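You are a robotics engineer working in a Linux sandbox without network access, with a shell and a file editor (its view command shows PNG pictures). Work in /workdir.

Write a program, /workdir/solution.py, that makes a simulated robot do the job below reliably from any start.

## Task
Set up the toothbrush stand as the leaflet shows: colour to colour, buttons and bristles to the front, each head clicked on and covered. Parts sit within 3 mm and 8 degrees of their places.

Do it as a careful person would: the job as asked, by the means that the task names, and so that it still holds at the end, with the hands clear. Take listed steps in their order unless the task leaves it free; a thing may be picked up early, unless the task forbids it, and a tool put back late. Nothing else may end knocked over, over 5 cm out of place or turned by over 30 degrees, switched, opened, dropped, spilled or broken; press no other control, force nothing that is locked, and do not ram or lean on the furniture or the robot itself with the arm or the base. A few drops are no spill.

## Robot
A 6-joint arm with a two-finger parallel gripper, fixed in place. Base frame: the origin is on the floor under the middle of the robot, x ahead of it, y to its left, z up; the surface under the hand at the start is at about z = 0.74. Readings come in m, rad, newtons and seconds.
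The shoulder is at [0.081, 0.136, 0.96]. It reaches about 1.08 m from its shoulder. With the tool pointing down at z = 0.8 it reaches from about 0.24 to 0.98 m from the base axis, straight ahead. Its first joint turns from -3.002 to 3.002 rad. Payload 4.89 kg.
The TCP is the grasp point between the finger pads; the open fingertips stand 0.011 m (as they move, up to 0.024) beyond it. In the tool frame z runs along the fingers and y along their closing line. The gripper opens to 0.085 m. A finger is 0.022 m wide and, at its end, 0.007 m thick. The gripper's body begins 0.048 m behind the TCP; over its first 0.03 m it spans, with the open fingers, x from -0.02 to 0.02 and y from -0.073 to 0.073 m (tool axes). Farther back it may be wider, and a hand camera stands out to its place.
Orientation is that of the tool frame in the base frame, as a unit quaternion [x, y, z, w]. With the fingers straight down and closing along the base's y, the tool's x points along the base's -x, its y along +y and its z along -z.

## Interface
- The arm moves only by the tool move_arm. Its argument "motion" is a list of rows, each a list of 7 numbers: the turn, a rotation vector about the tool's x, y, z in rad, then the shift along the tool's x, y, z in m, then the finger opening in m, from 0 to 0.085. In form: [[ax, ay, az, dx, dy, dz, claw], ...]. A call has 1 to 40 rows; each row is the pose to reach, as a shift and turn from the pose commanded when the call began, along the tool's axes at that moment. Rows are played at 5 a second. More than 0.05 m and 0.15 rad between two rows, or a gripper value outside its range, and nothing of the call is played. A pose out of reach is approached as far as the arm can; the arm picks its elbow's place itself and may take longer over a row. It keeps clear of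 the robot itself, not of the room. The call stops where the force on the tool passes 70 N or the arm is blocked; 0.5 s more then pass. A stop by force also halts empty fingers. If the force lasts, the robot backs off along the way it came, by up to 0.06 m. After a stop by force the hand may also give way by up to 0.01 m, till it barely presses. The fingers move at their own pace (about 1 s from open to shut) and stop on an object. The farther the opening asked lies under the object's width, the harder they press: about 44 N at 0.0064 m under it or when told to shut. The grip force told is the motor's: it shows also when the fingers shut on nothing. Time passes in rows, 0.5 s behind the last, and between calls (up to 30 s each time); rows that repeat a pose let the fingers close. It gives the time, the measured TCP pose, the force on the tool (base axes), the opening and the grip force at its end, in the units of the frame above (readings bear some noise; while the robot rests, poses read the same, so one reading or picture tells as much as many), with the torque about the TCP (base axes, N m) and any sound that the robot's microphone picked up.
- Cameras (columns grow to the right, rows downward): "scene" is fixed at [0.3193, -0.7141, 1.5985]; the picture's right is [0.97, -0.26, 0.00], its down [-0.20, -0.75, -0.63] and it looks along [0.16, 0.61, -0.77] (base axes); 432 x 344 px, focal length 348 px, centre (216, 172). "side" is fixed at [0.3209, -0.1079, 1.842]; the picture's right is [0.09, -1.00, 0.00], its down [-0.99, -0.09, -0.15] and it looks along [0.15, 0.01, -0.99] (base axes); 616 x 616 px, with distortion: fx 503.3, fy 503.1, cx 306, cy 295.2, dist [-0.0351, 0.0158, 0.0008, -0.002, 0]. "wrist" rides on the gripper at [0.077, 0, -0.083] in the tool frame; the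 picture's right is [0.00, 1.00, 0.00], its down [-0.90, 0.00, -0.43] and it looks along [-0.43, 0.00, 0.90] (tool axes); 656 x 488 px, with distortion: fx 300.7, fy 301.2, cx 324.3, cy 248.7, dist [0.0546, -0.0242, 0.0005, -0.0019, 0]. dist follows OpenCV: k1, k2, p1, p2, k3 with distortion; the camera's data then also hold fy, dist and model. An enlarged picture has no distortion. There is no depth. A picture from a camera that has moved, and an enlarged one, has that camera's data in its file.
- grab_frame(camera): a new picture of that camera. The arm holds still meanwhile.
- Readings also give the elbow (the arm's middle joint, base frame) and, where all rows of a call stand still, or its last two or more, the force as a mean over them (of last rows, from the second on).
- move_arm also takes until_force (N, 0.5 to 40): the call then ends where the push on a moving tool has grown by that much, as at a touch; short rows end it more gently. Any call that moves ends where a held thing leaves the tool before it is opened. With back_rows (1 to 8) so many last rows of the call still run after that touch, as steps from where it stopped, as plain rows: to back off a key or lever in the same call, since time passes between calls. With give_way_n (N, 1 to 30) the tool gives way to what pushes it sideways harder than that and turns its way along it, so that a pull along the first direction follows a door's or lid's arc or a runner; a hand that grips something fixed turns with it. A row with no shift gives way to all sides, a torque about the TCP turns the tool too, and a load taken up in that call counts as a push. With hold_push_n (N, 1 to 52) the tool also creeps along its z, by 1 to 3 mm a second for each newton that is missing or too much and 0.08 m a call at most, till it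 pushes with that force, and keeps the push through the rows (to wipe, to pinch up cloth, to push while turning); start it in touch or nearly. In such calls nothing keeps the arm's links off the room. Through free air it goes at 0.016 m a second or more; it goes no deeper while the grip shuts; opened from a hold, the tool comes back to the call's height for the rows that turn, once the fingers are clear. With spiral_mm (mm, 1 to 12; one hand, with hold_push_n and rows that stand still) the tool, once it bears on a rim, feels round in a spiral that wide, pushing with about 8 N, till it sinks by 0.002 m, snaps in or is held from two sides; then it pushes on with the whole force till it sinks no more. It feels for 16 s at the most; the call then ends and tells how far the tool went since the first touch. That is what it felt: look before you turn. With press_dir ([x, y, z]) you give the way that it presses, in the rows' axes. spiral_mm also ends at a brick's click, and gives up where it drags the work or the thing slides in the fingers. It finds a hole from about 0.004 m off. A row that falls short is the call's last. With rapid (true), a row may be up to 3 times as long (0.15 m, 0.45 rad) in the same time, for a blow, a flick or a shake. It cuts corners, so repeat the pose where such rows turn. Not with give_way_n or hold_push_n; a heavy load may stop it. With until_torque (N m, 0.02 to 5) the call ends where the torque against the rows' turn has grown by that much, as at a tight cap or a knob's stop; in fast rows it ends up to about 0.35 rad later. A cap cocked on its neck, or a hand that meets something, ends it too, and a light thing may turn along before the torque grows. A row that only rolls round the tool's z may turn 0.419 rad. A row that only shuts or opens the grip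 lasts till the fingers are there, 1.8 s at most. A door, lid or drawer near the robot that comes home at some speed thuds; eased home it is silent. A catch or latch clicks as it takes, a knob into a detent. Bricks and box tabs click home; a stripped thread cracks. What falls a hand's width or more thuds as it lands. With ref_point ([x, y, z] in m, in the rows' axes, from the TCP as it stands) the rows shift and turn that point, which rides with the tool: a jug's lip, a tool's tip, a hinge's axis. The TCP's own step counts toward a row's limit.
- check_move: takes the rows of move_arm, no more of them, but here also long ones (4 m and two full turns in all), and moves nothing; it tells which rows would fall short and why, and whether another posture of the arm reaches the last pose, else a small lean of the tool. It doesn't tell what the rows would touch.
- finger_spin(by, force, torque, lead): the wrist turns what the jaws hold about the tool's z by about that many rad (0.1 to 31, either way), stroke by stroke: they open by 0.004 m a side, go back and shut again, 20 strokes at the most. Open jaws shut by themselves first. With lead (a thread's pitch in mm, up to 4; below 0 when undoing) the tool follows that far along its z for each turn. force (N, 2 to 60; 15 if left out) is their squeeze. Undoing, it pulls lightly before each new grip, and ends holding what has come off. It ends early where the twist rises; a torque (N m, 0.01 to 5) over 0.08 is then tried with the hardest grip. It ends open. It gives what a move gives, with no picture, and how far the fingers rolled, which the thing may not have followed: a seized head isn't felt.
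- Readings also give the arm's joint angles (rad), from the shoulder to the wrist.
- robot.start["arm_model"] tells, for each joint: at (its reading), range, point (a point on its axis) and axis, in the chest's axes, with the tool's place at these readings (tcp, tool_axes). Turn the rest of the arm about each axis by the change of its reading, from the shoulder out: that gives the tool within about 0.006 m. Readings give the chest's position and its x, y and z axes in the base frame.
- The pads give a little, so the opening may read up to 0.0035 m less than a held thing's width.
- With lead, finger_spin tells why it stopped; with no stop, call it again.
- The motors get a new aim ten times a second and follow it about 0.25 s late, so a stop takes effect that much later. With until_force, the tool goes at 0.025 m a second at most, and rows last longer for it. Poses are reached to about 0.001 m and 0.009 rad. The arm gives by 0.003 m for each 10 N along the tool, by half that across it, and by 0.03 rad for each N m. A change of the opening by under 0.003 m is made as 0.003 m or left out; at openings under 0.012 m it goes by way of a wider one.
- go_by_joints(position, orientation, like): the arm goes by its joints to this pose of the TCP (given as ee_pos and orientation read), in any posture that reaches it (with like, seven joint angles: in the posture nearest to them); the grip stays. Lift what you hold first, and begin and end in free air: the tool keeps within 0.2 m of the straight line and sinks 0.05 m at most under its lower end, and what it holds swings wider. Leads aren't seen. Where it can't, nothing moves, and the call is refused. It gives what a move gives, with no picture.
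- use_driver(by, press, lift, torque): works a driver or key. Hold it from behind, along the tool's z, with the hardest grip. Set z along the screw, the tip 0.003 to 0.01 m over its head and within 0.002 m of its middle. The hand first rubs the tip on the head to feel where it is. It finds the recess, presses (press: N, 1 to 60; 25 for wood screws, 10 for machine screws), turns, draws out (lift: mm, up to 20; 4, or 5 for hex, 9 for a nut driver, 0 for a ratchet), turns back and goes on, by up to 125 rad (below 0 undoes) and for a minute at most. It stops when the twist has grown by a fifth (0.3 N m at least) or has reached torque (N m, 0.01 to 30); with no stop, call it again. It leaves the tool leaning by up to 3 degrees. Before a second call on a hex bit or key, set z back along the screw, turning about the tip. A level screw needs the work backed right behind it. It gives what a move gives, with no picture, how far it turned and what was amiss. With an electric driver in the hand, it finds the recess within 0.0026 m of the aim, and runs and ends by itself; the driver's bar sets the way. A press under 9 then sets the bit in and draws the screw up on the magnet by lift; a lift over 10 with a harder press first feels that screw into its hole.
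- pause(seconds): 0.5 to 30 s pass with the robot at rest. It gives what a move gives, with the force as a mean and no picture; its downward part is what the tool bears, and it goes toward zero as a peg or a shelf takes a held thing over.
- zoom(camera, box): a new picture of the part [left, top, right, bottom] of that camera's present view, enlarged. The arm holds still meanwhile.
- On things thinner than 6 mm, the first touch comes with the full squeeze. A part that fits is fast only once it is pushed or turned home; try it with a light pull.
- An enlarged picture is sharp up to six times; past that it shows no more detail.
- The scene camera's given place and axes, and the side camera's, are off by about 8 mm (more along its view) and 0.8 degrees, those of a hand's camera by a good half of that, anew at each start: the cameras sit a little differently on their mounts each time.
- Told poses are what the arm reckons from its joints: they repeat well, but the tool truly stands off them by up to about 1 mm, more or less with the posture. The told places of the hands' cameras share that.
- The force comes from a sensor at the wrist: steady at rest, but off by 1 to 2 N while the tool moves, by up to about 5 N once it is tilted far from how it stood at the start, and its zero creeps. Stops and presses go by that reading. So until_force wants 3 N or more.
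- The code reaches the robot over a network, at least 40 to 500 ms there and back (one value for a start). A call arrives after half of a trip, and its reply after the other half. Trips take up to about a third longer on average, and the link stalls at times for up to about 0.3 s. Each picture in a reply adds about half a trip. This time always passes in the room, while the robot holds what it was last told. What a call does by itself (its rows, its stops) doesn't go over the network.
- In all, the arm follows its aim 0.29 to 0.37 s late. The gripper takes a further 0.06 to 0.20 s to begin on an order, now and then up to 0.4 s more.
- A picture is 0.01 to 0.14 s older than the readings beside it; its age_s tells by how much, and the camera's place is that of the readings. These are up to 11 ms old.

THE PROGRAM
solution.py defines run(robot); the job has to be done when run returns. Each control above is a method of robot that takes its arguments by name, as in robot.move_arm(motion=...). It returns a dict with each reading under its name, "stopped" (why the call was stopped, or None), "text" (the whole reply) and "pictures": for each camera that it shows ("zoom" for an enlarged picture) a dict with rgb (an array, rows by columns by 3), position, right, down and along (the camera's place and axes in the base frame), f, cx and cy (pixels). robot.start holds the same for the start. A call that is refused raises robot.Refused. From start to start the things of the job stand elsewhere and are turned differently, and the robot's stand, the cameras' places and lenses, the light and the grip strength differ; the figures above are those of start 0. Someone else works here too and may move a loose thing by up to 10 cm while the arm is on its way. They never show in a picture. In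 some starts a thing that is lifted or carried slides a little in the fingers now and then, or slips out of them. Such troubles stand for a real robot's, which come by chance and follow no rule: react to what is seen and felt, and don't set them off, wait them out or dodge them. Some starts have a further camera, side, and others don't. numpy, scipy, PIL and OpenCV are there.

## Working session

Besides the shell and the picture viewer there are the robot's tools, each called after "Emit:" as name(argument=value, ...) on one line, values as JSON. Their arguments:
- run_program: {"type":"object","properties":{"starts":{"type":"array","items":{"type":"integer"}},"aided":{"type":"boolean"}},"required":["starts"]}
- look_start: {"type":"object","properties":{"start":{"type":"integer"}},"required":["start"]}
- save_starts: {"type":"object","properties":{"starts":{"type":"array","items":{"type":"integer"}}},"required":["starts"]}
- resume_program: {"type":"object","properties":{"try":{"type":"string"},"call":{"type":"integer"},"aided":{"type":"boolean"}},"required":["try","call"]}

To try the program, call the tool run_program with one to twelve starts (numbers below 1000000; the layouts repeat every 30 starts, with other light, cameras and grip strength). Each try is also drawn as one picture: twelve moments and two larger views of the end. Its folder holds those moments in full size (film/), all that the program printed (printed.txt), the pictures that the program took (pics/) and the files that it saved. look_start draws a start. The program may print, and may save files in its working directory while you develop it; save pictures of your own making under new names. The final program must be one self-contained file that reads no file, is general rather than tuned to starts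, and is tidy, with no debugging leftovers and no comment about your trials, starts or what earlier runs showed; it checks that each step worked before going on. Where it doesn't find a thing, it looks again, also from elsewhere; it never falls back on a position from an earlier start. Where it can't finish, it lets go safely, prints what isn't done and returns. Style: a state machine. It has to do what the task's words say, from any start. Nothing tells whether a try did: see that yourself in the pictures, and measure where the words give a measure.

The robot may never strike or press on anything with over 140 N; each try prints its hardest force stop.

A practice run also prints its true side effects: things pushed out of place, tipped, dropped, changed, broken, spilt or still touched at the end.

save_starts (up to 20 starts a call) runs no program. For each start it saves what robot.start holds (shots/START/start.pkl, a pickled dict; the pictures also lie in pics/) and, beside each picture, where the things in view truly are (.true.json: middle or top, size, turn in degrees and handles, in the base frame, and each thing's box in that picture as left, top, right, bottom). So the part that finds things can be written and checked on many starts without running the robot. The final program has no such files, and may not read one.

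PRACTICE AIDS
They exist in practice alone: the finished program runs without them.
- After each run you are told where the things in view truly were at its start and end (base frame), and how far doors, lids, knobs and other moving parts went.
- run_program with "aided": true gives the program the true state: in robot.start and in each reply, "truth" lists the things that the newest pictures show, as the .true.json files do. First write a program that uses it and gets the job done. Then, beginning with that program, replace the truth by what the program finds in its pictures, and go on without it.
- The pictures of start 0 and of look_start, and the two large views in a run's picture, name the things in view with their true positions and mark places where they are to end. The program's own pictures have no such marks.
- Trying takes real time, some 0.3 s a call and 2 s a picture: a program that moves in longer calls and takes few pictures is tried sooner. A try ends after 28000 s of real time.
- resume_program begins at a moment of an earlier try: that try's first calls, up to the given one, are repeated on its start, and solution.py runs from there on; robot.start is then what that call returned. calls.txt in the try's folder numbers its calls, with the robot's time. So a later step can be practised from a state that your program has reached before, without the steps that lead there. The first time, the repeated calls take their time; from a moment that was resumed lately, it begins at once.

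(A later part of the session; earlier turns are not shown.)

```bash
cd /workdir && ls && wc -l dev/*.py && cat dev/p1_model.py
```

```text
dev
mont.py
pics
runs
shots
solution.py
start0
   40 dev/base.py
    9 dev/build.py
   60 dev/fit_stand.py
   29 dev/harness.py
  253 dev/p1_model.py
  506 dev/p2_vision.py
  212 dev/p3_arm.py
  116 dev/p4_world.py
   75 dev/p5_job.py
   33 dev/prof.py
   35 dev/t_survey.py
    7 dev/truth.py
   38 dev/vis0.py
 1413 total
"""Sets up the toothbrush stand: cups, floss pot and tube, handles, heads, covers.

The wrist camera finds the parts by colour and shape, is calibrated on the stand, and
measures each part on the table, in the fingers and in its place. Job is the state machine.
Lengths are in metres and angles in radians. A part's frame has its origin in the middle of
its foot, z along its axis and its front (button, bristles) towards -y; so has the stand's.
"""
from dataclasses import dataclass, field

import cv2
import numpy as np
from scipy.ndimage import map_coordinates, maximum_filter
from scipy.optimize import least_squares
from scipy.spatial.transform import Rotation

UP = np.array([0.0, 0.0, 1.0])
rad = np.radians


# ------------------------------------------------------------------ poses

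def wrap(angle, period=2 * np.pi):
    return (angle + period / 2) % period - period / 2


def rotation(vector):
    return Rotation.from_rotvec(vector).as_matrix()


def turn_of(matrix):
    return Rotation.from_matrix(matrix).as_rotvec()


def about_z(angle):
    c, s = np.cos(angle), np.sin(angle)
    return np.array([[c, -s, 0], [s, c, 0], [0, 0, 1.0]])


def heading(vector):
    return float(np.arctan2(vector[1], vector[0]))


def unit(vector):
    return vector / (np.linalg.norm(vector, axis=-1, keepdims=True) + 1e-12)


class Pose:
    """A frame: place t and axes R. pose(points) maps out of it, pose @ other chains frames."""

    def __init__(self, t, R=None):
        self.t = np.array(t, float)
        self.R = np.eye(3) if R is None else np.array(R, float)

    def __call__(self, points):
        return np.asarray(points) @ self.R.T + self.t

    def __matmul__(self, other):
        return Pose(self(other.t), self.R @ other.R)

    def inverse(self):
        return Pose(-self.t @ self.R, self.R.T)

    def shifted(self, offset):
        return Pose(self.t + offset, self.R)

    def at_height(self, z):
        return Pose([self.t[0], self.t[1], z], self.R)

    @property
    def yaw(self):
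        return heading(self.R[:, 0])

    @property
    def lean(self):
        return float(np.arccos(np.clip(self.R[2, 2], -1, 1)))


def upright(x, y, z, yaw=0.0):
    return Pose([x, y, z], about_z(yaw))


# ------------------------------------------------------------------ the things

COLOURS = ("red", "yellow", "green", "blue")
LABELS = COLOURS + ("teal", "purple", "orange", "white", "wood")
WHITE, WOOD = LABELS.index("white"), LABELS.index("wood")

TABLE_Z = 0.74
STAND_HALF = np.array([0.125, 0.065])
STAND_TOP, STAND_FLOOR = 0.028, 0.006
RING_X = dict(zip(COLOURS, (-0.084, -0.028, 0.028, 0.084)))
RING_Y, RING_RADIUS, RING_INNER, BACK_Y = -0.037, 0.022, 0.0165, 0.030
RACK_TOP = 0.010
HANDLE_TOP, SHAFT_TOP, HEAD_TOP = 0.135, 0.157, 0.072
COVER_SEAT = 0.041
LEAFLET_WIDTH, LEAFLET_LENGTH, LEAFLET_SLOPE = 0.42, 0.297, rad(60)


def ring(z, rx, ry=None, count=48):
    a = np.linspace(0, 2 * np.pi, count, endpoint=False)
    return np.c_[rx * np.cos(a), (rx if ry is None else ry) * np.sin(a), np.full(count, z)]


class Shape:
    """A part as a stack of sections (z, half width, half depth, colour up to the next one).

    skin: coloured points on the surface; hulls: convex pieces as (points, z range whose outline
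    is a true edge); circles: further edges (z, radius, whether seen all round from above).
    """

    def __init__(self, sections, hulls, circles=(), spacing=0.006):
        self.sections = np.array([s[:3] for s in sections])
        self.height, self.radius = self.sections[-1, 0], self.sections[:, 1].max()
        self.hulls = [(np.vstack([ring(*s) for s in self.sections[a:b + 1]]), span) for a, b, span in hulls]
        self.circles = circles
        points, normals, labels = [], [], []
        for low, high in zip(sections, sections[1:]):
            if low[3] is None:
                continue
            levels = max(1, round((high[0] - low[0]) / spacing))
            for k in (np.arange(levels) + 0.5) / levels:
                z, rx, ry = np.array(low[:3]) * (1 - k) + np.array(high[:3]) * k
                points.append(ring(z, rx, ry, 16))
                normals.append(unit(ring(0, ry, rx, 16)))
                labels += [LABELS.index(low[3])] * 16
        z, rx, ry, colour = sections[-1]
        if colour:
            for k, count in ((0.3, 8), (0.75, 16)):
                points.append(ring(z, rx * k, ry * k, count))
                normals.append(np.tile(UP, (count, 1)))
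                labels += [LABELS.index(colour)] * count
        self.skin, self.normals, self.labels = np.vstack(points), np.vstack(normals), np.array(labels)
        self.colour = next((l for l in labels if l != WHITE), WHITE)
        self.middle = np.array([0, 0, self.height / 2])


def round_shape(profile, hulls, circles=(), spacing=0.006):
    return Shape([(z, r, r, c) for z, r, c in profile], hulls, circles, spacing)


def handle_shape(c):
    return round_shape([(0, .013, None), (.0015, .014, c), (.100, .014, c), (.125, .0125, c), (HANDLE_TOP, .009, c)],
                       [(0, 4, (0, 1))], [(HANDLE_TOP, .009, True)], 0.009)


def head_shape(c):
    return Shape([(0, .0075, .0075, c), (.008, .0075, .0075, c), (.015, .007, .007, c), (.022, .0058, .0058, "white"),
                  (.035, .0035, .0035, "white"), (.050, .0032, .0032, None), (.0501, .0052, .006, "white"),
                  (HEAD_TOP, .0052, .006, None)], [(0, 3, (0, .0215))], [(.022, .0058, False)], 0.005)


CUP = round_shape([(0, .023, "teal"), (.078, .028, "teal")], [(0, 1, (0, 1))],
                  [(.078, .028, True), (.078, .026, True)], 0.011)
FLOSS = round_shape([(0, .018, "white"), (.020, .018, "orange"), (.033, .018, None), (.036, .018, "orange"),
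                     (.046, .018, None), (.048, .016, "orange")], [(0, 5, (0, 1))], [(.020, .018, False)])
TUBE = Shape([(0, .016, .016, "green"), (.016, .016, .016, None), (.020, .0155, .0155, "white"),
              (.120, .023, .0008, None)], [(0, 1, (0, .0155)), (2, 3, (.03, 1))], [(.016, .016, False)], 0.006)
COVER = round_shape([(0, .0125, "purple"), (.031, .0125, None), (.033, .0105, "purple")], [(0, 2, (0, 1))],
                    [(.031, .0125, False)])
BUCKET = round_shape([(0, .05, "green"), (.12, .068, "green")], [(0, 1, (0, 1))], spacing=0.02)


@dataclass(eq=False)
class Part:
    """One of the things to fit, and what is known of it."""
    kind: str
    shape: Shape
    colour: str = ""
    pose: Pose = None
    yaw_known: bool = False
    slot: "Slot" = None

    @property
    def name(self):
        return f"{self.colour} {self.kind}".strip()

    @property
    def period(self):
        """The turn about its axis after which it looks the same; 0 for a round part."""
        return {"handle": 2 * np.pi, "head": 2 * np.pi, "tube": np.pi}.get(self.kind, 0)

    @property
    def lying(self):
        return self.pose.lean > rad(30)


@dataclass(eq=False)
class Slot:
    """A place of the leaflet: offset is the part's foot in the stand's frame."""
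    kind: str
    colour: str
    offset: tuple
    base: "Slot" = None
    part: Part = None
    tries: int = 0
    done: bool = False

    @property
    def name(self):
        side = self.colour or {-1: "left", 1: "right"}[np.sign(self.offset[0])]
        return f"{side} {self.kind}"


def make_parts():
    parts = [Part("handle", handle_shape(c), c) for c in COLOURS]
    parts += [Part("cup", CUP), Part("cup", CUP), Part("tube", TUBE), Part("floss", FLOSS)]
    return parts + [Part("cover", COVER) for _ in COLOURS] + [Part("head", head_shape(c), c) for c in COLOURS]


def make_slots():
    """The places in the leaflet's order."""
    back = [Slot(kind, "", (x, BACK_Y, STAND_FLOOR))
            for kind, x in (("cup", -0.088), ("cup", 0.088), ("floss", 0.025), ("tube", -0.025))]
    handles = [Slot("handle", c, (RING_X[c], RING_Y, STAND_FLOOR)) for c in COLOURS]
    heads = [Slot("head", s.colour, s.offset[:2] + (s.offset[2] + HANDLE_TOP,), s) for s in handles]
    covers = [Slot("cover", s.colour, s.offset[:2] + (s.offset[2] + COVER_SEAT,), s) for s in heads]
    return back + handles + heads + covers


# ------------------------------------------------------------------ the hand's shape

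def fingertip(opening):
    """How far the fingertips stand beyond the TCP."""
    return 0.024 - 0.0572 + np.sqrt(0.0572 ** 2 - (opening / 2 - 0.006) ** 2)


def finger_blocks(opening):
    """Fingers, links and palm as convex blocks between rectangles (x0, x1, y0, y1, z), tool frame."""
    h, e = opening / 2, fingertip(opening)
    blocks = [[(-.02, .02, -.03, .03, -.048), (-.025, .025, -.04, .04, -.08)]]
    for s in (-1, 1):
        blocks.append([(-.011, .011, s * h, s * (h + .008), e), (-.011, .011, s * h, s * (h + .014), e - .012)])
        blocks.append([(-.011, .011, s * h, s * (h + .014), e - .012), (-.011, .011, s * h, s * (h + .015), e - .038)])
        blocks.append([(-.015, .015, s * h, s * (h + .031), e - .038), (-.02, .02, s * .008, s * max(.063, h + .031), -.056)])
        blocks.append([(-.02, .02, s * .008, s * max(.063, h + .031), -.056), (-.02, .02, s * .008, s * .07, -.08)])
    return blocks


def block_points(block, spacing):
    low, high = np.array(block)
    counts = [2 + int(abs(d) / spacing) for d in (high[1] - high[0], high[3] - high[2], high[4] - low[4])]
    u, v, w = (g.ravel() for g in np.meshgrid(*[np.linspace(0, 1, n) for n in counts]))
    r = low + np.outer(w, high - low)
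    return np.c_[r[:, 0] + u * (r[:, 1] - r[:, 0]), r[:, 2] + v * (r[:, 3] - r[:, 2]), r[:, 4]]


def hand_points(opening):
    """Points that fill the fingers, the body, the camera and the box behind it."""
    rear = [[(.056, .106, -.022, .022, -.071), (.03, .106, -.022, .022, -.12)],
            [(-.06, -.02, -.022, .022, -.076), (-.06, -.02, -.022, .022, -.12)]]
    points = [block_points(b, 0.011) for b in finger_blocks(opening) + rear]
    return np.vstack(points + [ring(z, 0.04, count=20) for z in np.arange(-0.09, -0.21, -0.02)])
```

```bash
cd /workdir && cat dev/p2_vision.py
```

```text
# ------------------------------------------------------------------ pictures

# Hue range (degrees, in log chromaticity about white) and least saturation of each colour.
HUES = {"red": (-29, 8, .34), "yellow": (-101, -71, .34), "green": (-156, -104, .22), "blue": (92, 152, .2),
        "teal": (160, 202, .3), "purple": (22, 84, .1)}
WOOD_CHROMA = np.array([0.27, -0.27])


def ramp(x, middle, width):
    return np.clip((x - middle) / width + 0.5, 0, 1)


def chroma(rgb):
    log = np.log(np.asarray(rgb, np.float32) + 6)
    return log[..., 0] - log[..., 1], log[..., 2] - log[..., 1]


def camera_axes(picture):
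    return Rotation.from_matrix(np.array([picture[k] for k in ("right", "down", "along")]).T).as_matrix()


class Rig:
    """The wrist camera: its told mount on the tool, the correction to that, and its white point."""

    def __init__(self, start):
        tool = Pose(start["ee_pos"], Rotation.from_quat(start["orientation"]).as_matrix())
        picture = start["pictures"]["wrist"]
        self.told = tool.inverse() @ Pose(picture["position"], camera_axes(picture))
        self.correction = np.zeros(6)
        self.white = np.zeros(2)
        self.f, self.centre = picture["f"], np.array([picture["cx"], picture["cy"]])
        self.size = np.array(picture["rgb"].shape[1::-1])

    def mount(self, correction=None):
        c = self.correction if correction is None else correction
        return self.told @ Pose(c[:3], rotation(c[3:]))


class View:
    """A wrist picture with the tool's pose. layers holds one map for each label and, last, one
    that is 1 where the hand doesn't hide the room."""

    def __init__(self, picture, position, opening, rig):
        self.tool = Pose(position, camera_axes(picture) @ rig.told.R.T)
        self.rig, self.opening = rig, opening
        self.f = np.array([picture["f"], picture.get("fy", picture["f"])])
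        self.centre = np.array([picture["cx"], picture["cy"]]) - 0.5
        self.dist = picture.get("dist", np.zeros(5))
        self.image = cv2.GaussianBlur(np.asarray(picture["rgb"], np.float32), (0, 0), 0.8)
        self.size = np.array(self.image.shape[1::-1])
        self.refresh()

    def refresh(self):
        """Takes over the rig's present calibration."""
        self.camera = self.tool @ self.rig.mount()
        gain = np.exp([-self.rig.white[0], 0, -self.rig.white[1]])
        a, b = chroma(np.minimum(self.image * (gain / gain.min()), 255))
        hue, sat = np.degrees(np.arctan2(b, a)), np.hypot(a, b)
        lit = ramp(self.image.max(2), 22, 14)

        def within(low, high):
            return ramp((high - low) / 2 - abs(wrap(hue - (high + low) / 2, 360)), 0, 8) * lit

        maps = [within(low, high) * ramp(sat, least, least * 0.5) for low, high, least in HUES.values()]
        brown = within(-72, -30)
        samples = sat[(brown > 0.5) & (sat > 0.16)]
        wood = np.clip(np.percentile(samples, 40), 0.25, 0.55) if samples.size > 5000 else 0.38
        orange, pale = ramp(sat, 1.6 * wood, 0.5 * wood), ramp(-sat, -0.6 * wood, 0.35 * wood)
        maps += [brown * orange, pale * ramp(self.image.max(2), 55, 30), brown * (1 - orange) * (1 - pale)]
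        free = np.ones(sat.shape, np.float32)
        for block in finger_blocks(self.opening):
            self.paint(free, self.tool(block_points(block, 1.0)), 0)
        self.layers = np.dstack([m * free for m in maps] + [free]).astype(np.float32)

    def project(self, points, camera=None):
        camera = camera or self.camera
        q = (np.asarray(points) - camera.t) @ camera.R
        depth = np.maximum(q[..., 2], 0.005)
        x, y = q[..., 0] / depth, q[..., 1] / depth
        k1, k2, p1, p2, _ = self.dist
        r2 = np.minimum(x * x + y * y, 2.5)
        g = 1 + k1 * r2 + k2 * r2 * r2
        xd, yd = np.clip(x, -2, 2), np.clip(y, -2, 2)
        return np.stack([x * g + 2 * p1 * xd * yd + p2 * (r2 + 2 * xd * xd),
                         y * g + 2 * p2 * xd * yd + p1 * (r2 + 2 * yd * yd)], -1) * self.f + self.centre

    def scale(self, point):
        """Pixels for each metre at that point."""
        return self.f[0] / max((point - self.camera.t) @ self.camera.R[:, 2], 0.02)

    def paint(self, image, points, value):
        hull = cv2.convexHull(np.clip(self.project(points), -2e4, 2e4).round().astype(np.int32))
        cv2.fillConvexPoly(image, hull, value)

    def hidden_by(self, solids):
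        """1 where none of those convex point sets nor the hand is seen."""
        free = self.layers[..., -1].copy()
        for points in solids:
            self.paint(free, points, 0)
        return free

    def lookup(self, uv, image=None):
        """The nearest pixels of layers, or of that image; 0 outside the picture."""
        image = self.layers if image is None else image
        ij = np.rint(uv).astype(int)
        inside = ((ij >= 0) & (ij < self.size)).all(-1)
        ij = np.clip(ij, 0, self.size - 1)
        values = image[ij[..., 1], ij[..., 0]]
        return values * (inside if image.ndim == 2 else inside[..., None])

    def colours(self, uv):
        flat = uv.reshape(-1, 2).T[::-1]
        return np.stack([map_coordinates(self.image[..., k], flat, order=1, mode="nearest")
                         for k in range(3)], -1).reshape(uv.shape[:-1] + (3,))

    def edges(self, uv, normals, reach):
        """The clearest edge within reach pixels along each normal: its offset and its strength."""
        steps = np.arange(-reach - 1.5, reach + 1.51, 0.5)
        profile = self.colours(uv[:, None] + normals[:, None] * steps[:, None])
        level = np.sqrt(profile.mean((1, 2)) / 120 + 0.1)[:, None]
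        slope = np.linalg.norm(profile[:, 2:] - profile[:, :-2], axis=2) / level
        steps = steps[1:-1]
        peaks = (slope[:, 1:-1] >= slope[:, :-2]) & (slope[:, 1:-1] > slope[:, 2:])
        k = (peaks * slope[:, 1:-1] * np.exp(-0.6 * (steps[1:-1] / reach) ** 2)).argmax(1) + 1
        i = np.arange(len(k))
        a, b, c = slope[i, k - 1], slope[i, k], slope[i, k + 1]
        return steps[k] + 0.25 * (a - c) / np.minimum(a - 2 * b + c, -1e-6), b * peaks[i, k - 1]


def solids_of(part, pose=None):
    """Convex point sets that cover the part."""
    pose, sections = pose or part.pose, part.shape.sections
    return [pose(np.vstack([ring(z, a + 0.001, b + 0.001, 16) for z, a, b in pair]))
            for pair in zip(sections, sections[1:])]


# ------------------------------------------------------------------ matching colours

def outline(shape, pose, view, spacing=0.002):
    """Points on the part's silhouette (in its frame) and their outward normals in the picture."""
    points, normals = [], []
    for hull, (low, high) in shape.hulls:
        uv = view.project(pose(hull))
        order = cv2.convexHull(uv.astype(np.float32), returnPoints=False).ravel()
        order = np.append(order, order[0])
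        length = np.r_[0, np.cumsum(np.linalg.norm(np.diff(uv[order], axis=0), axis=1))]
        at = np.arange(0, length[-1], max(spacing * view.scale(pose(hull.mean(0))), 1.5))
        k = np.clip(np.searchsorted(length, at, "right") - 1, 0, len(order) - 2)
        share = ((at - length[k]) / np.maximum(length[k + 1] - length[k], 1e-9))[:, None]
        p = hull[order[k]] * (1 - share) + hull[order[k + 1]] * share
        n = unit(uv[order[k + 1]] - uv[order[k]])[:, ::-1] * [1, -1]
        n *= np.sign(((uv[order[k]] - uv.mean(0)) * n).sum(1))[:, None]
        keep = (p[:, 2] >= low - 1e-6) & (p[:, 2] <= high)
        points.append(p[keep])
        normals.append(n[keep])
    return np.vstack(points), np.vstack(normals)


def match(shape, pose, views, shifts=((0, 0, 0),), masks=None):
    """How well the pictures' colours fit the part at pose plus each shift: up to 1.

    Its own colours on its skin count for it, and its main colour just outside against it.
    Other parts' colours may hide it, so they count little.
    """
    shifts = np.asarray(shifts, float)[:, None]
    groups = [shape.labels == label for label in np.unique(shape.labels)]
    hits, seen = np.zeros((2, len(groups), len(shifts)))
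    spill, around = np.zeros((2, len(shifts)))
    for index, view in enumerate(views):
        free = view.layers[..., -1] if masks is None else masks[index]
        skin = pose(shape.skin)
        facing = np.maximum((unit(view.camera.t - skin) * (shape.normals @ pose.R.T)).sum(1), 0)
        uv = view.project(skin + shifts)
        values, weight = view.lookup(uv), view.lookup(uv, free) * facing
        own = values[:, np.arange(len(skin)), shape.labels]
        other = np.clip(values[..., :WHITE].sum(-1) - values[..., shape.colour], 0, 1)
        for g, group in enumerate(groups):
            hits[g] += (own * weight)[:, group].sum(1) / group.sum()
            seen[g] += (weight * (1 - 0.75 * other))[:, group].sum(1) / group.sum()
        points, normals = outline(shape, pose, view, 0.006)
        gap = max(2.0, 0.003 * view.scale(pose.t))
        uv = view.project(pose(points) + shifts) + normals * gap
        weight = view.lookup(uv, free)
        spill += (view.lookup(uv)[..., shape.colour] * weight).sum(1)
        around += weight.sum(1)
    return np.prod(hits / (seen + 0.02), 0) ** (1 / len(groups)) - 0.7 * spill / (around + 1)


def grid(reach, step, axes=((1, 0, 0), (0, 1, 0))):
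    line = np.arange(-round(reach / step), round(reach / step) + 1) * step
    return np.stack(np.meshgrid(*[line] * len(axes)), -1).reshape(-1, len(axes)) @ np.array(axes, float)


def best_shift(scores, shifts):
    weight = np.maximum(scores - (scores.max() - 0.03), 0)
    return weight @ shifts / weight.sum()


def slide_to_match(shape, pose, views, reach, masks=None):
    """The level shift of pose, up to reach, at which the colours fit best: (pose, score)."""
    for extent, step in ((reach, max(reach / 5, 0.002)), (max(reach / 5, 0.002), max(reach / 15, 0.001))):
        shifts = grid(extent, step)
        scores = match(shape, pose, views, shifts, masks)
        pose = pose.shifted(best_shift(scores, shifts))
    return pose, float(scores.max())


class Plan:
    """The table as a grid, onto which the views' colour maps are laid at any height."""
    STEP = 0.004

    def __init__(self, views, table, low=(0.15, -0.85), high=(1.15, 0.7)):
        self.views, self.table = views, table
        self.xy = np.stack(np.meshgrid(*[np.arange(a, b, self.STEP) for a, b in zip(low, high)]), -1)
        self.cache = {}

    def level(self, height):
        """Each label's share among the views that see the point at that height."""
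        if height not in self.cache:
            points = np.dstack([self.xy, np.full(self.xy.shape[:2], self.table + height)])
            total = sum(view.lookup(view.project(points)) for view in self.views)
            self.cache[height] = (total[..., :-1] / (total[..., -1:] + 0.3)).astype(np.float32)
        return self.cache[height]

    def blur(self, image, size):
        return cv2.GaussianBlur(image, (0, 0), size / self.STEP)

    def peaks(self, image, count, least):
        top = (image == maximum_filter(image, 7)) & (image > least)
        return self.xy[top][np.argsort(-image[top])[:count]]

    def standing(self, shape, foot, count):
        """Places where the part's main colour shows all along an upright axis."""
        z = shape.skin[shape.labels == shape.colour, 2] + foot
        heights = np.unique(np.round(np.linspace(z.min(), z.max(), 5) / 0.012)) * 0.012
        image = np.mean([self.level(h)[..., shape.colour] for h in heights], 0)
        return self.peaks(self.blur(image, shape.radius * 0.45) - 0.6 * self.blur(image, shape.radius * 2.5), count, 0.04)


# ------------------------------------------------------------------ fitting edges

@dataclass
class Fit:
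    pose: Pose
    share: float
    count: int
    edges: list = field(default_factory=list)


def part_edges(shape, circles=None):
    """A function that gives the part's visible edge points and their normals in a view."""
    def edges(pose, view):
        points, normals = ([x] for x in outline(shape, pose, view, 0.0015))
        for z, radius, whole in shape.circles if circles is None else circles:
            p = ring(z, radius, count=int(np.clip(radius * 4000, 24, 80)))
            out = unit(p * [1, 1, 0])
            sight = unit(pose.inverse()(view.camera.t) - p)
            keep = ((out * sight).sum(1) > 0.1 * np.hypot(*sight.T[:2])) | (whole & (sight[:, 2] > 0.1))
            points.append(p[keep])
            normals.append(curve_normals(view, pose, p[keep], np.cross(UP, out[keep])))
        return np.vstack(points), np.vstack(normals)
    return edges


def curve_normals(view, pose, points, tangents):
    return unit(view.project(pose(points + tangents * 1e-4)) - view.project(pose(points)))[:, ::-1] * [1, -1]


def stand_edges(pose, view):
    """The outer edges of the four rings and the rim of the top."""
    circle = ring(STAND_TOP, RING_RADIUS, count=40)
    points = [circle + [x, RING_Y, 0] for x in RING_X.values()]
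    tangents = [np.cross(UP, unit(circle * [1, 1, 0]))] * 4
    for along, count in ((0, 40), (1, 20)):
        for side in (-1, 1):
            p = np.full((count, 3), STAND_TOP)
            p[:, along] = np.linspace(-0.96, 0.96, count) * STAND_HALF[along]
            p[:, 1 - along] = side * STAND_HALF[1 - along]
            points.append(p)
            tangents.append(np.tile(np.eye(3)[along], (count, 1)))
    points = np.vstack(points)
    return points, curve_normals(view, pose, points, np.vstack(tangents))


def nudged(pose, step, pivot, axes):
    """The pose shifted by step[:3] and turned by step[3:] about pivot, along those axes."""
    R = rotation(axes @ step[3:])
    return Pose(pivot + R @ (pose.t - pivot) + axes @ step[:3], R @ pose.R)


def fit_edges(model, pose, views, freedom, masks=None, reaches=(0.002, 0.001, 0.0006), pivot=None, axes=np.eye(3)):
    """Moves pose till the model's edges lie on those of the pictures.

    freedom tells how far each of the three shifts and turns is expected to be off; 0 holds it.
    """
    freedom = np.asarray(freedom, float)
    loose = freedom > 0
    pivot = pose.t if pivot is None else pivot
    x, found, errors, total = np.zeros(loose.sum()), [], np.zeros(0), 0

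    def moved(values):
        step = np.zeros(6)
        step[loose] = values * freedom[loose]
        return nudged(pose, step, pivot, axes)

    def misfit(values):
        at = moved(values)
        return np.concatenate([((v.project(at(p)) - uv) * n).sum(1) / tolerance for v, p, uv, n, tolerance in found])

    def cost(values):
        e = misfit(values)
        return np.r_[np.sign(e) * np.sqrt(np.log1p(e * e)), 2 * values]

    for reach in reaches:
        at, found, total = moved(x), [], 0
        for index, view in enumerate(views):
            points, normals = model(at, view)
            scale, uv = view.scale(at.t), view.project(at(points))
            pixels = max(1.5, reach * scale)
            free = view.layers[..., -1] if masks is None else masks[index]
            clear = np.all([view.lookup(uv + normals * k * (pixels + 1), free) > 0 for k in (-1, 0, 1)], 0)
            if not clear.any():
                continue
            points, normals, uv = points[clear], normals[clear], uv[clear]
            offset, strength = view.edges(uv, normals, pixels)
            good = strength > 3.5
            tolerance = max(0.35, reach * scale / 4) * np.sqrt(1 + 8 / strength[good])
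            found.append((view, points[good], (uv + normals * offset[:, None])[good], normals[good], tolerance))
            total += len(points)
        if sum(len(f[1]) for f in found) < 12:
            return Fit(pose, 0.0, 0)
        if loose.any():
            x = least_squares(cost, x, max_nfev=25).x
        errors = misfit(x)
    count = int((abs(errors) < 1.5).sum())
    return Fit(moved(x), count / total, count, found)


def edge_support(model, pose, views, masks=None):
    """The share of the model's edge points that have an edge in the pictures close by."""
    strength = []
    for index, view in enumerate(views):
        points, normals = model(pose, view)
        uv = view.project(pose(points))
        clear = view.lookup(uv, None if masks is None else masks[index]) > 0
        clear = clear if clear.ndim == 1 else clear[:, -1]
        if clear.any():
            offset, slope = view.edges(uv[clear], normals[clear], max(1.0, 0.001 * view.scale(pose.t)))
            strength.append(np.minimum(slope / 10, 1))
    return float(np.concatenate(strength).mean()) if strength else 0.0


def calibrate(rig, stand, views):
    """Fits the camera's mount and the stand's pose to views of the stand from several sides.

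    Returns the stand's pose and the mean misfit in metres; None if too few views show it.
    """
    found = []
    for view in views:
        pose, _ = slide_stand(stand, [view], 0.024)
        fit = fit_edges(stand_edges, pose, [view], [.01, .01, .01, .02, .02, .03], reaches=(.004, .002, .001, .0006))
        if fit.share > 0.55 and fit.count > 80:
            _, points, uv, normals, tolerance = fit.edges[0]
            good = abs(((view.project(fit.pose(points)) - uv) * normals).sum(1)) < 2 * tolerance
            found.append((view, points[good], uv[good], normals[good]))
    if len(found) < 4:
        return None

    def misfit(x):
        pose, mount = upright(*x[:4]), rig.mount(x[4:])
        return np.concatenate([((v.project(pose(p), v.tool @ mount) - uv) * n).sum(1) / v.scale(pose.t)
                               for v, p, uv, n in found])

    x = least_squares(lambda x: np.r_[misfit(x) / 0.0005, x[4:] / 0.01],
                      np.r_[stand.t, stand.yaw, rig.correction], loss="soft_l1", x_scale=1e-3).x
    rig.correction = x[4:]
    return upright(*x[:4]), float(abs(misfit(x)).mean())


# ------------------------------------------------------------------ finding things

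def stand_match(pose, views, shifts=((0, 0, 0),), masks=None):
    """How well the four coloured rings show at pose plus each shift: up to 1."""
    shifts = np.asarray(shifts, float)[:, None]
    hits, seen = np.zeros((2, len(shifts)))
    for index, view in enumerate(views):
        free = view.layers[..., -1] if masks is None else masks[index]
        for label, x in enumerate(RING_X.values()):
            on, off = (view.project(pose(ring(STAND_TOP, r, count=16) + [x, RING_Y, 0]) + shifts)
                       for r in ((RING_RADIUS + RING_INNER) / 2, RING_RADIUS + 0.0035))
            weight = view.lookup(on, free)
            hits += (np.maximum(view.lookup(on)[..., label] - view.lookup(off)[..., label], 0) * weight).sum(1)
            seen += weight.sum(1)
    return hits / (seen + 4)


def slide_stand(pose, views, reach, masks=None):
    for extent, step in ((reach, 0.002), (0.002, 0.001)):
        shifts = grid(extent, step)
        for _ in range(2):
            scores = stand_match(pose, views, shifts, masks)
            pose = pose.shifted(best_shift(scores, shifts))
            turned = [Pose(pose.t, about_z(a) @ pose.R) for a in np.linspace(-1, 1, 9) * step * 25]
            pose = turned[np.argmax([stand_match(p, views, masks=masks)[0] - 1e-4 * abs(k - 4) for k, p in enumerate(turned)])]
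    return pose, float(stand_match(pose, views, masks=masks)[0])


def find_stand(plan):
    """The stand's pose from its four rings, or None."""
    radius = np.hypot(*np.meshgrid(*[np.arange(-8, 9) * plan.STEP] * 2))
    on, off = abs(radius - 0.019) < 0.005, (radius < 0.009) | (abs(radius - 0.030) < 0.003)
    kernel = (on / on.sum() - 0.7 * off / off.sum()).astype(np.float32)
    rings = [np.sqrt(np.maximum(cv2.filter2D(plan.level(STAND_TOP)[..., k], -1, kernel), 0)) for k in range(4)]
    guesses = []
    for yaw in rad(np.arange(0, 360, 3)):
        image = 0
        for layer, x in zip(rings, RING_X.values()):
            dx, dy, _ = about_z(yaw) @ [x, RING_Y, 0] / plan.STEP
            image = image + cv2.warpAffine(layer, np.float32([[1, 0, -dx], [0, 1, -dy]]), layer.shape[::-1])
        guesses.append((image.max(), *plan.xy.reshape(-1, 2)[image.argmax()], yaw))
    score, x, y, yaw = max(guesses)
    return slide_stand(upright(x, y, plan.table, yaw), plan.views, 0.004)[0] if score > 0.9 else None


def leaflet_points(across, along):
    u, v = (g.ravel() for g in np.meshgrid(across, along))
    return np.c_[u * LEAFLET_WIDTH / 2, np.outer(v * LEAFLET_LENGTH, [np.cos(LEAFLET_SLOPE), np.sin(LEAFLET_SLOPE)])]


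def find_leaflet(plan):
    """The pose of the middle of the leaflet's lower edge: a leaning white sheet before wood."""
    inside = np.vstack([leaflet_points(np.linspace(-.96, .96, 7), [.02, .08]), leaflet_points([-.96, .96], [.25, .45, .65, .85]),
                        leaflet_points([-.5, 0, .5], [.45, .9])])
    outside = np.vstack([leaflet_points([-1.07, 1.07], [.05, .25, .45, .65, .85]),
                         leaflet_points(np.linspace(-.96, .96, 7), [0]) - [0, 0.015, 0]])

    def search(pose, reach, step, turns):
        shifts, results = grid(reach, step), []
        for turn in turns:
            at, shares = Pose(pose.t, about_z(turn) @ pose.R), []
            for points in (inside, outside):
                total = sum(v.lookup(v.project(at(points) + shifts[:, None]), sheet).sum(1) for v, sheet in zip(plan.views, sheets))
                shares.append(total[:, 0] / (total[:, 1] + 8))
            score = shares[0] - shares[1]
            results.append((score.max(), at.shifted(shifts[score.argmax()])))
        return max(results, key=lambda r: r[0])

    sheets = [v.layers[..., [WHITE, -1]] for v in plan.views]
    _, pose = search(upright(0.82, 0, plan.table, -np.pi / 2), 0.33, 0.022, rad(np.arange(-48, 49, 8)))
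    score, pose = search(pose, 0.03, 0.006, rad(np.arange(-8, 9, 2)))
    return pose if score > 0.3 else None


def button_yaw(part, pose, views, masks=None):
    """The handle's yaw from the white plate on its front: (yaw, how clearly it shows)."""
    angles = rad(np.arange(360.0))
    out = np.c_[np.cos(angles), np.sin(angles), 0 * angles]
    points = pose(out * 0.0146 + np.outer(np.linspace(0.053, 0.078, 8), UP)[:, None])
    plate, seen = np.zeros((2, 360))
    for index, view in enumerate(views):
        free = view.layers[..., -1] if masks is None else masks[index]
        sight = pose.inverse()(view.camera.t) - out * 0.0146
        facing = np.maximum((unit(sight * [1, 1, 0]) * out).sum(1) - 0.25, 0) * np.hypot(*unit(sight - [0, 0, 0.065]).T[:2])
        uv = view.project(points)
        a, b = chroma(view.colours(uv))
        body = view.lookup(uv)[..., part.shape.colour]
        sat = np.hypot(a - view.rig.white[0], b - view.rig.white[1])
        weight = view.lookup(uv, free) * facing * view.scale(pose.t) / 1000
        typical = np.percentile(sat[(body > 0.5) & (weight > 0)], 60) if ((body > 0.5) & (weight > 0)).sum() > 20 else 1.0
        plate += (ramp(-sat, -min(0.5 * typical, 0.45), 0.2) * weight).sum(0)
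        seen += weight.sum(0)
    apart = abs(wrap(angles[:, None] - angles))
    on, off = ramp(-apart, -rad(24), rad(8)), ramp(-abs(apart - rad(37)), -rad(10), rad(4))
    score = on @ plate / (on @ seen + 10) - off @ plate / (off @ seen + 1)
    best = score.argmax()
    weight = np.maximum(score - score[best] + 0.1, 0) * (apart[best] < 0.5)
    return pose.yaw + heading(weight @ out) + np.pi / 2, float(score[best])


def white_point(stand, views):
    """The chromaticity of the stand's top where it isn't overexposed, or None."""
    points = stand(np.array([[x, y, STAND_TOP] for x in np.linspace(-0.115, 0.115, 30) for y in (-0.008, -0.004, 0)]))
    colours = np.vstack([v.colours(v.project(points))[v.lookup(v.project(points))[:, -1] > 0] for v in views])
    colours = colours[(colours.max(1) < 245) & (colours.max(1) > 90)]
    return np.median(chroma(colours), 1) if len(colours) > 60 else None


def wood_white_point(views):
    """A first white point, from the colour of the table."""
    points = grid(0.15, 0.01) * [1, 2.5, 1] + [0.65, -0.1, TABLE_Z]
    colours = np.vstack([v.colours(v.project(points))[v.lookup(v.project(points))[:, -1] > 0] for v in views])
    return np.median(chroma(colours), 1) - WOOD_CHROMA


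def on_wood(pose, radius, views, masks):
    """The share of wood round a place on the table: low where the table has ended."""
    points = pose(ring(0, radius + 0.012, count=24))
    wood, seen = 0, 1
    for view, free in zip(views, masks):
        uv = view.project(points)
        values, weight = view.lookup(uv), view.lookup(uv, free)
        wood += (values[:, WOOD] * weight).sum()
        seen += (weight * (1 - np.clip(values[:, :WHITE].sum(1), 0, 1))).sum()
    return wood / seen
```

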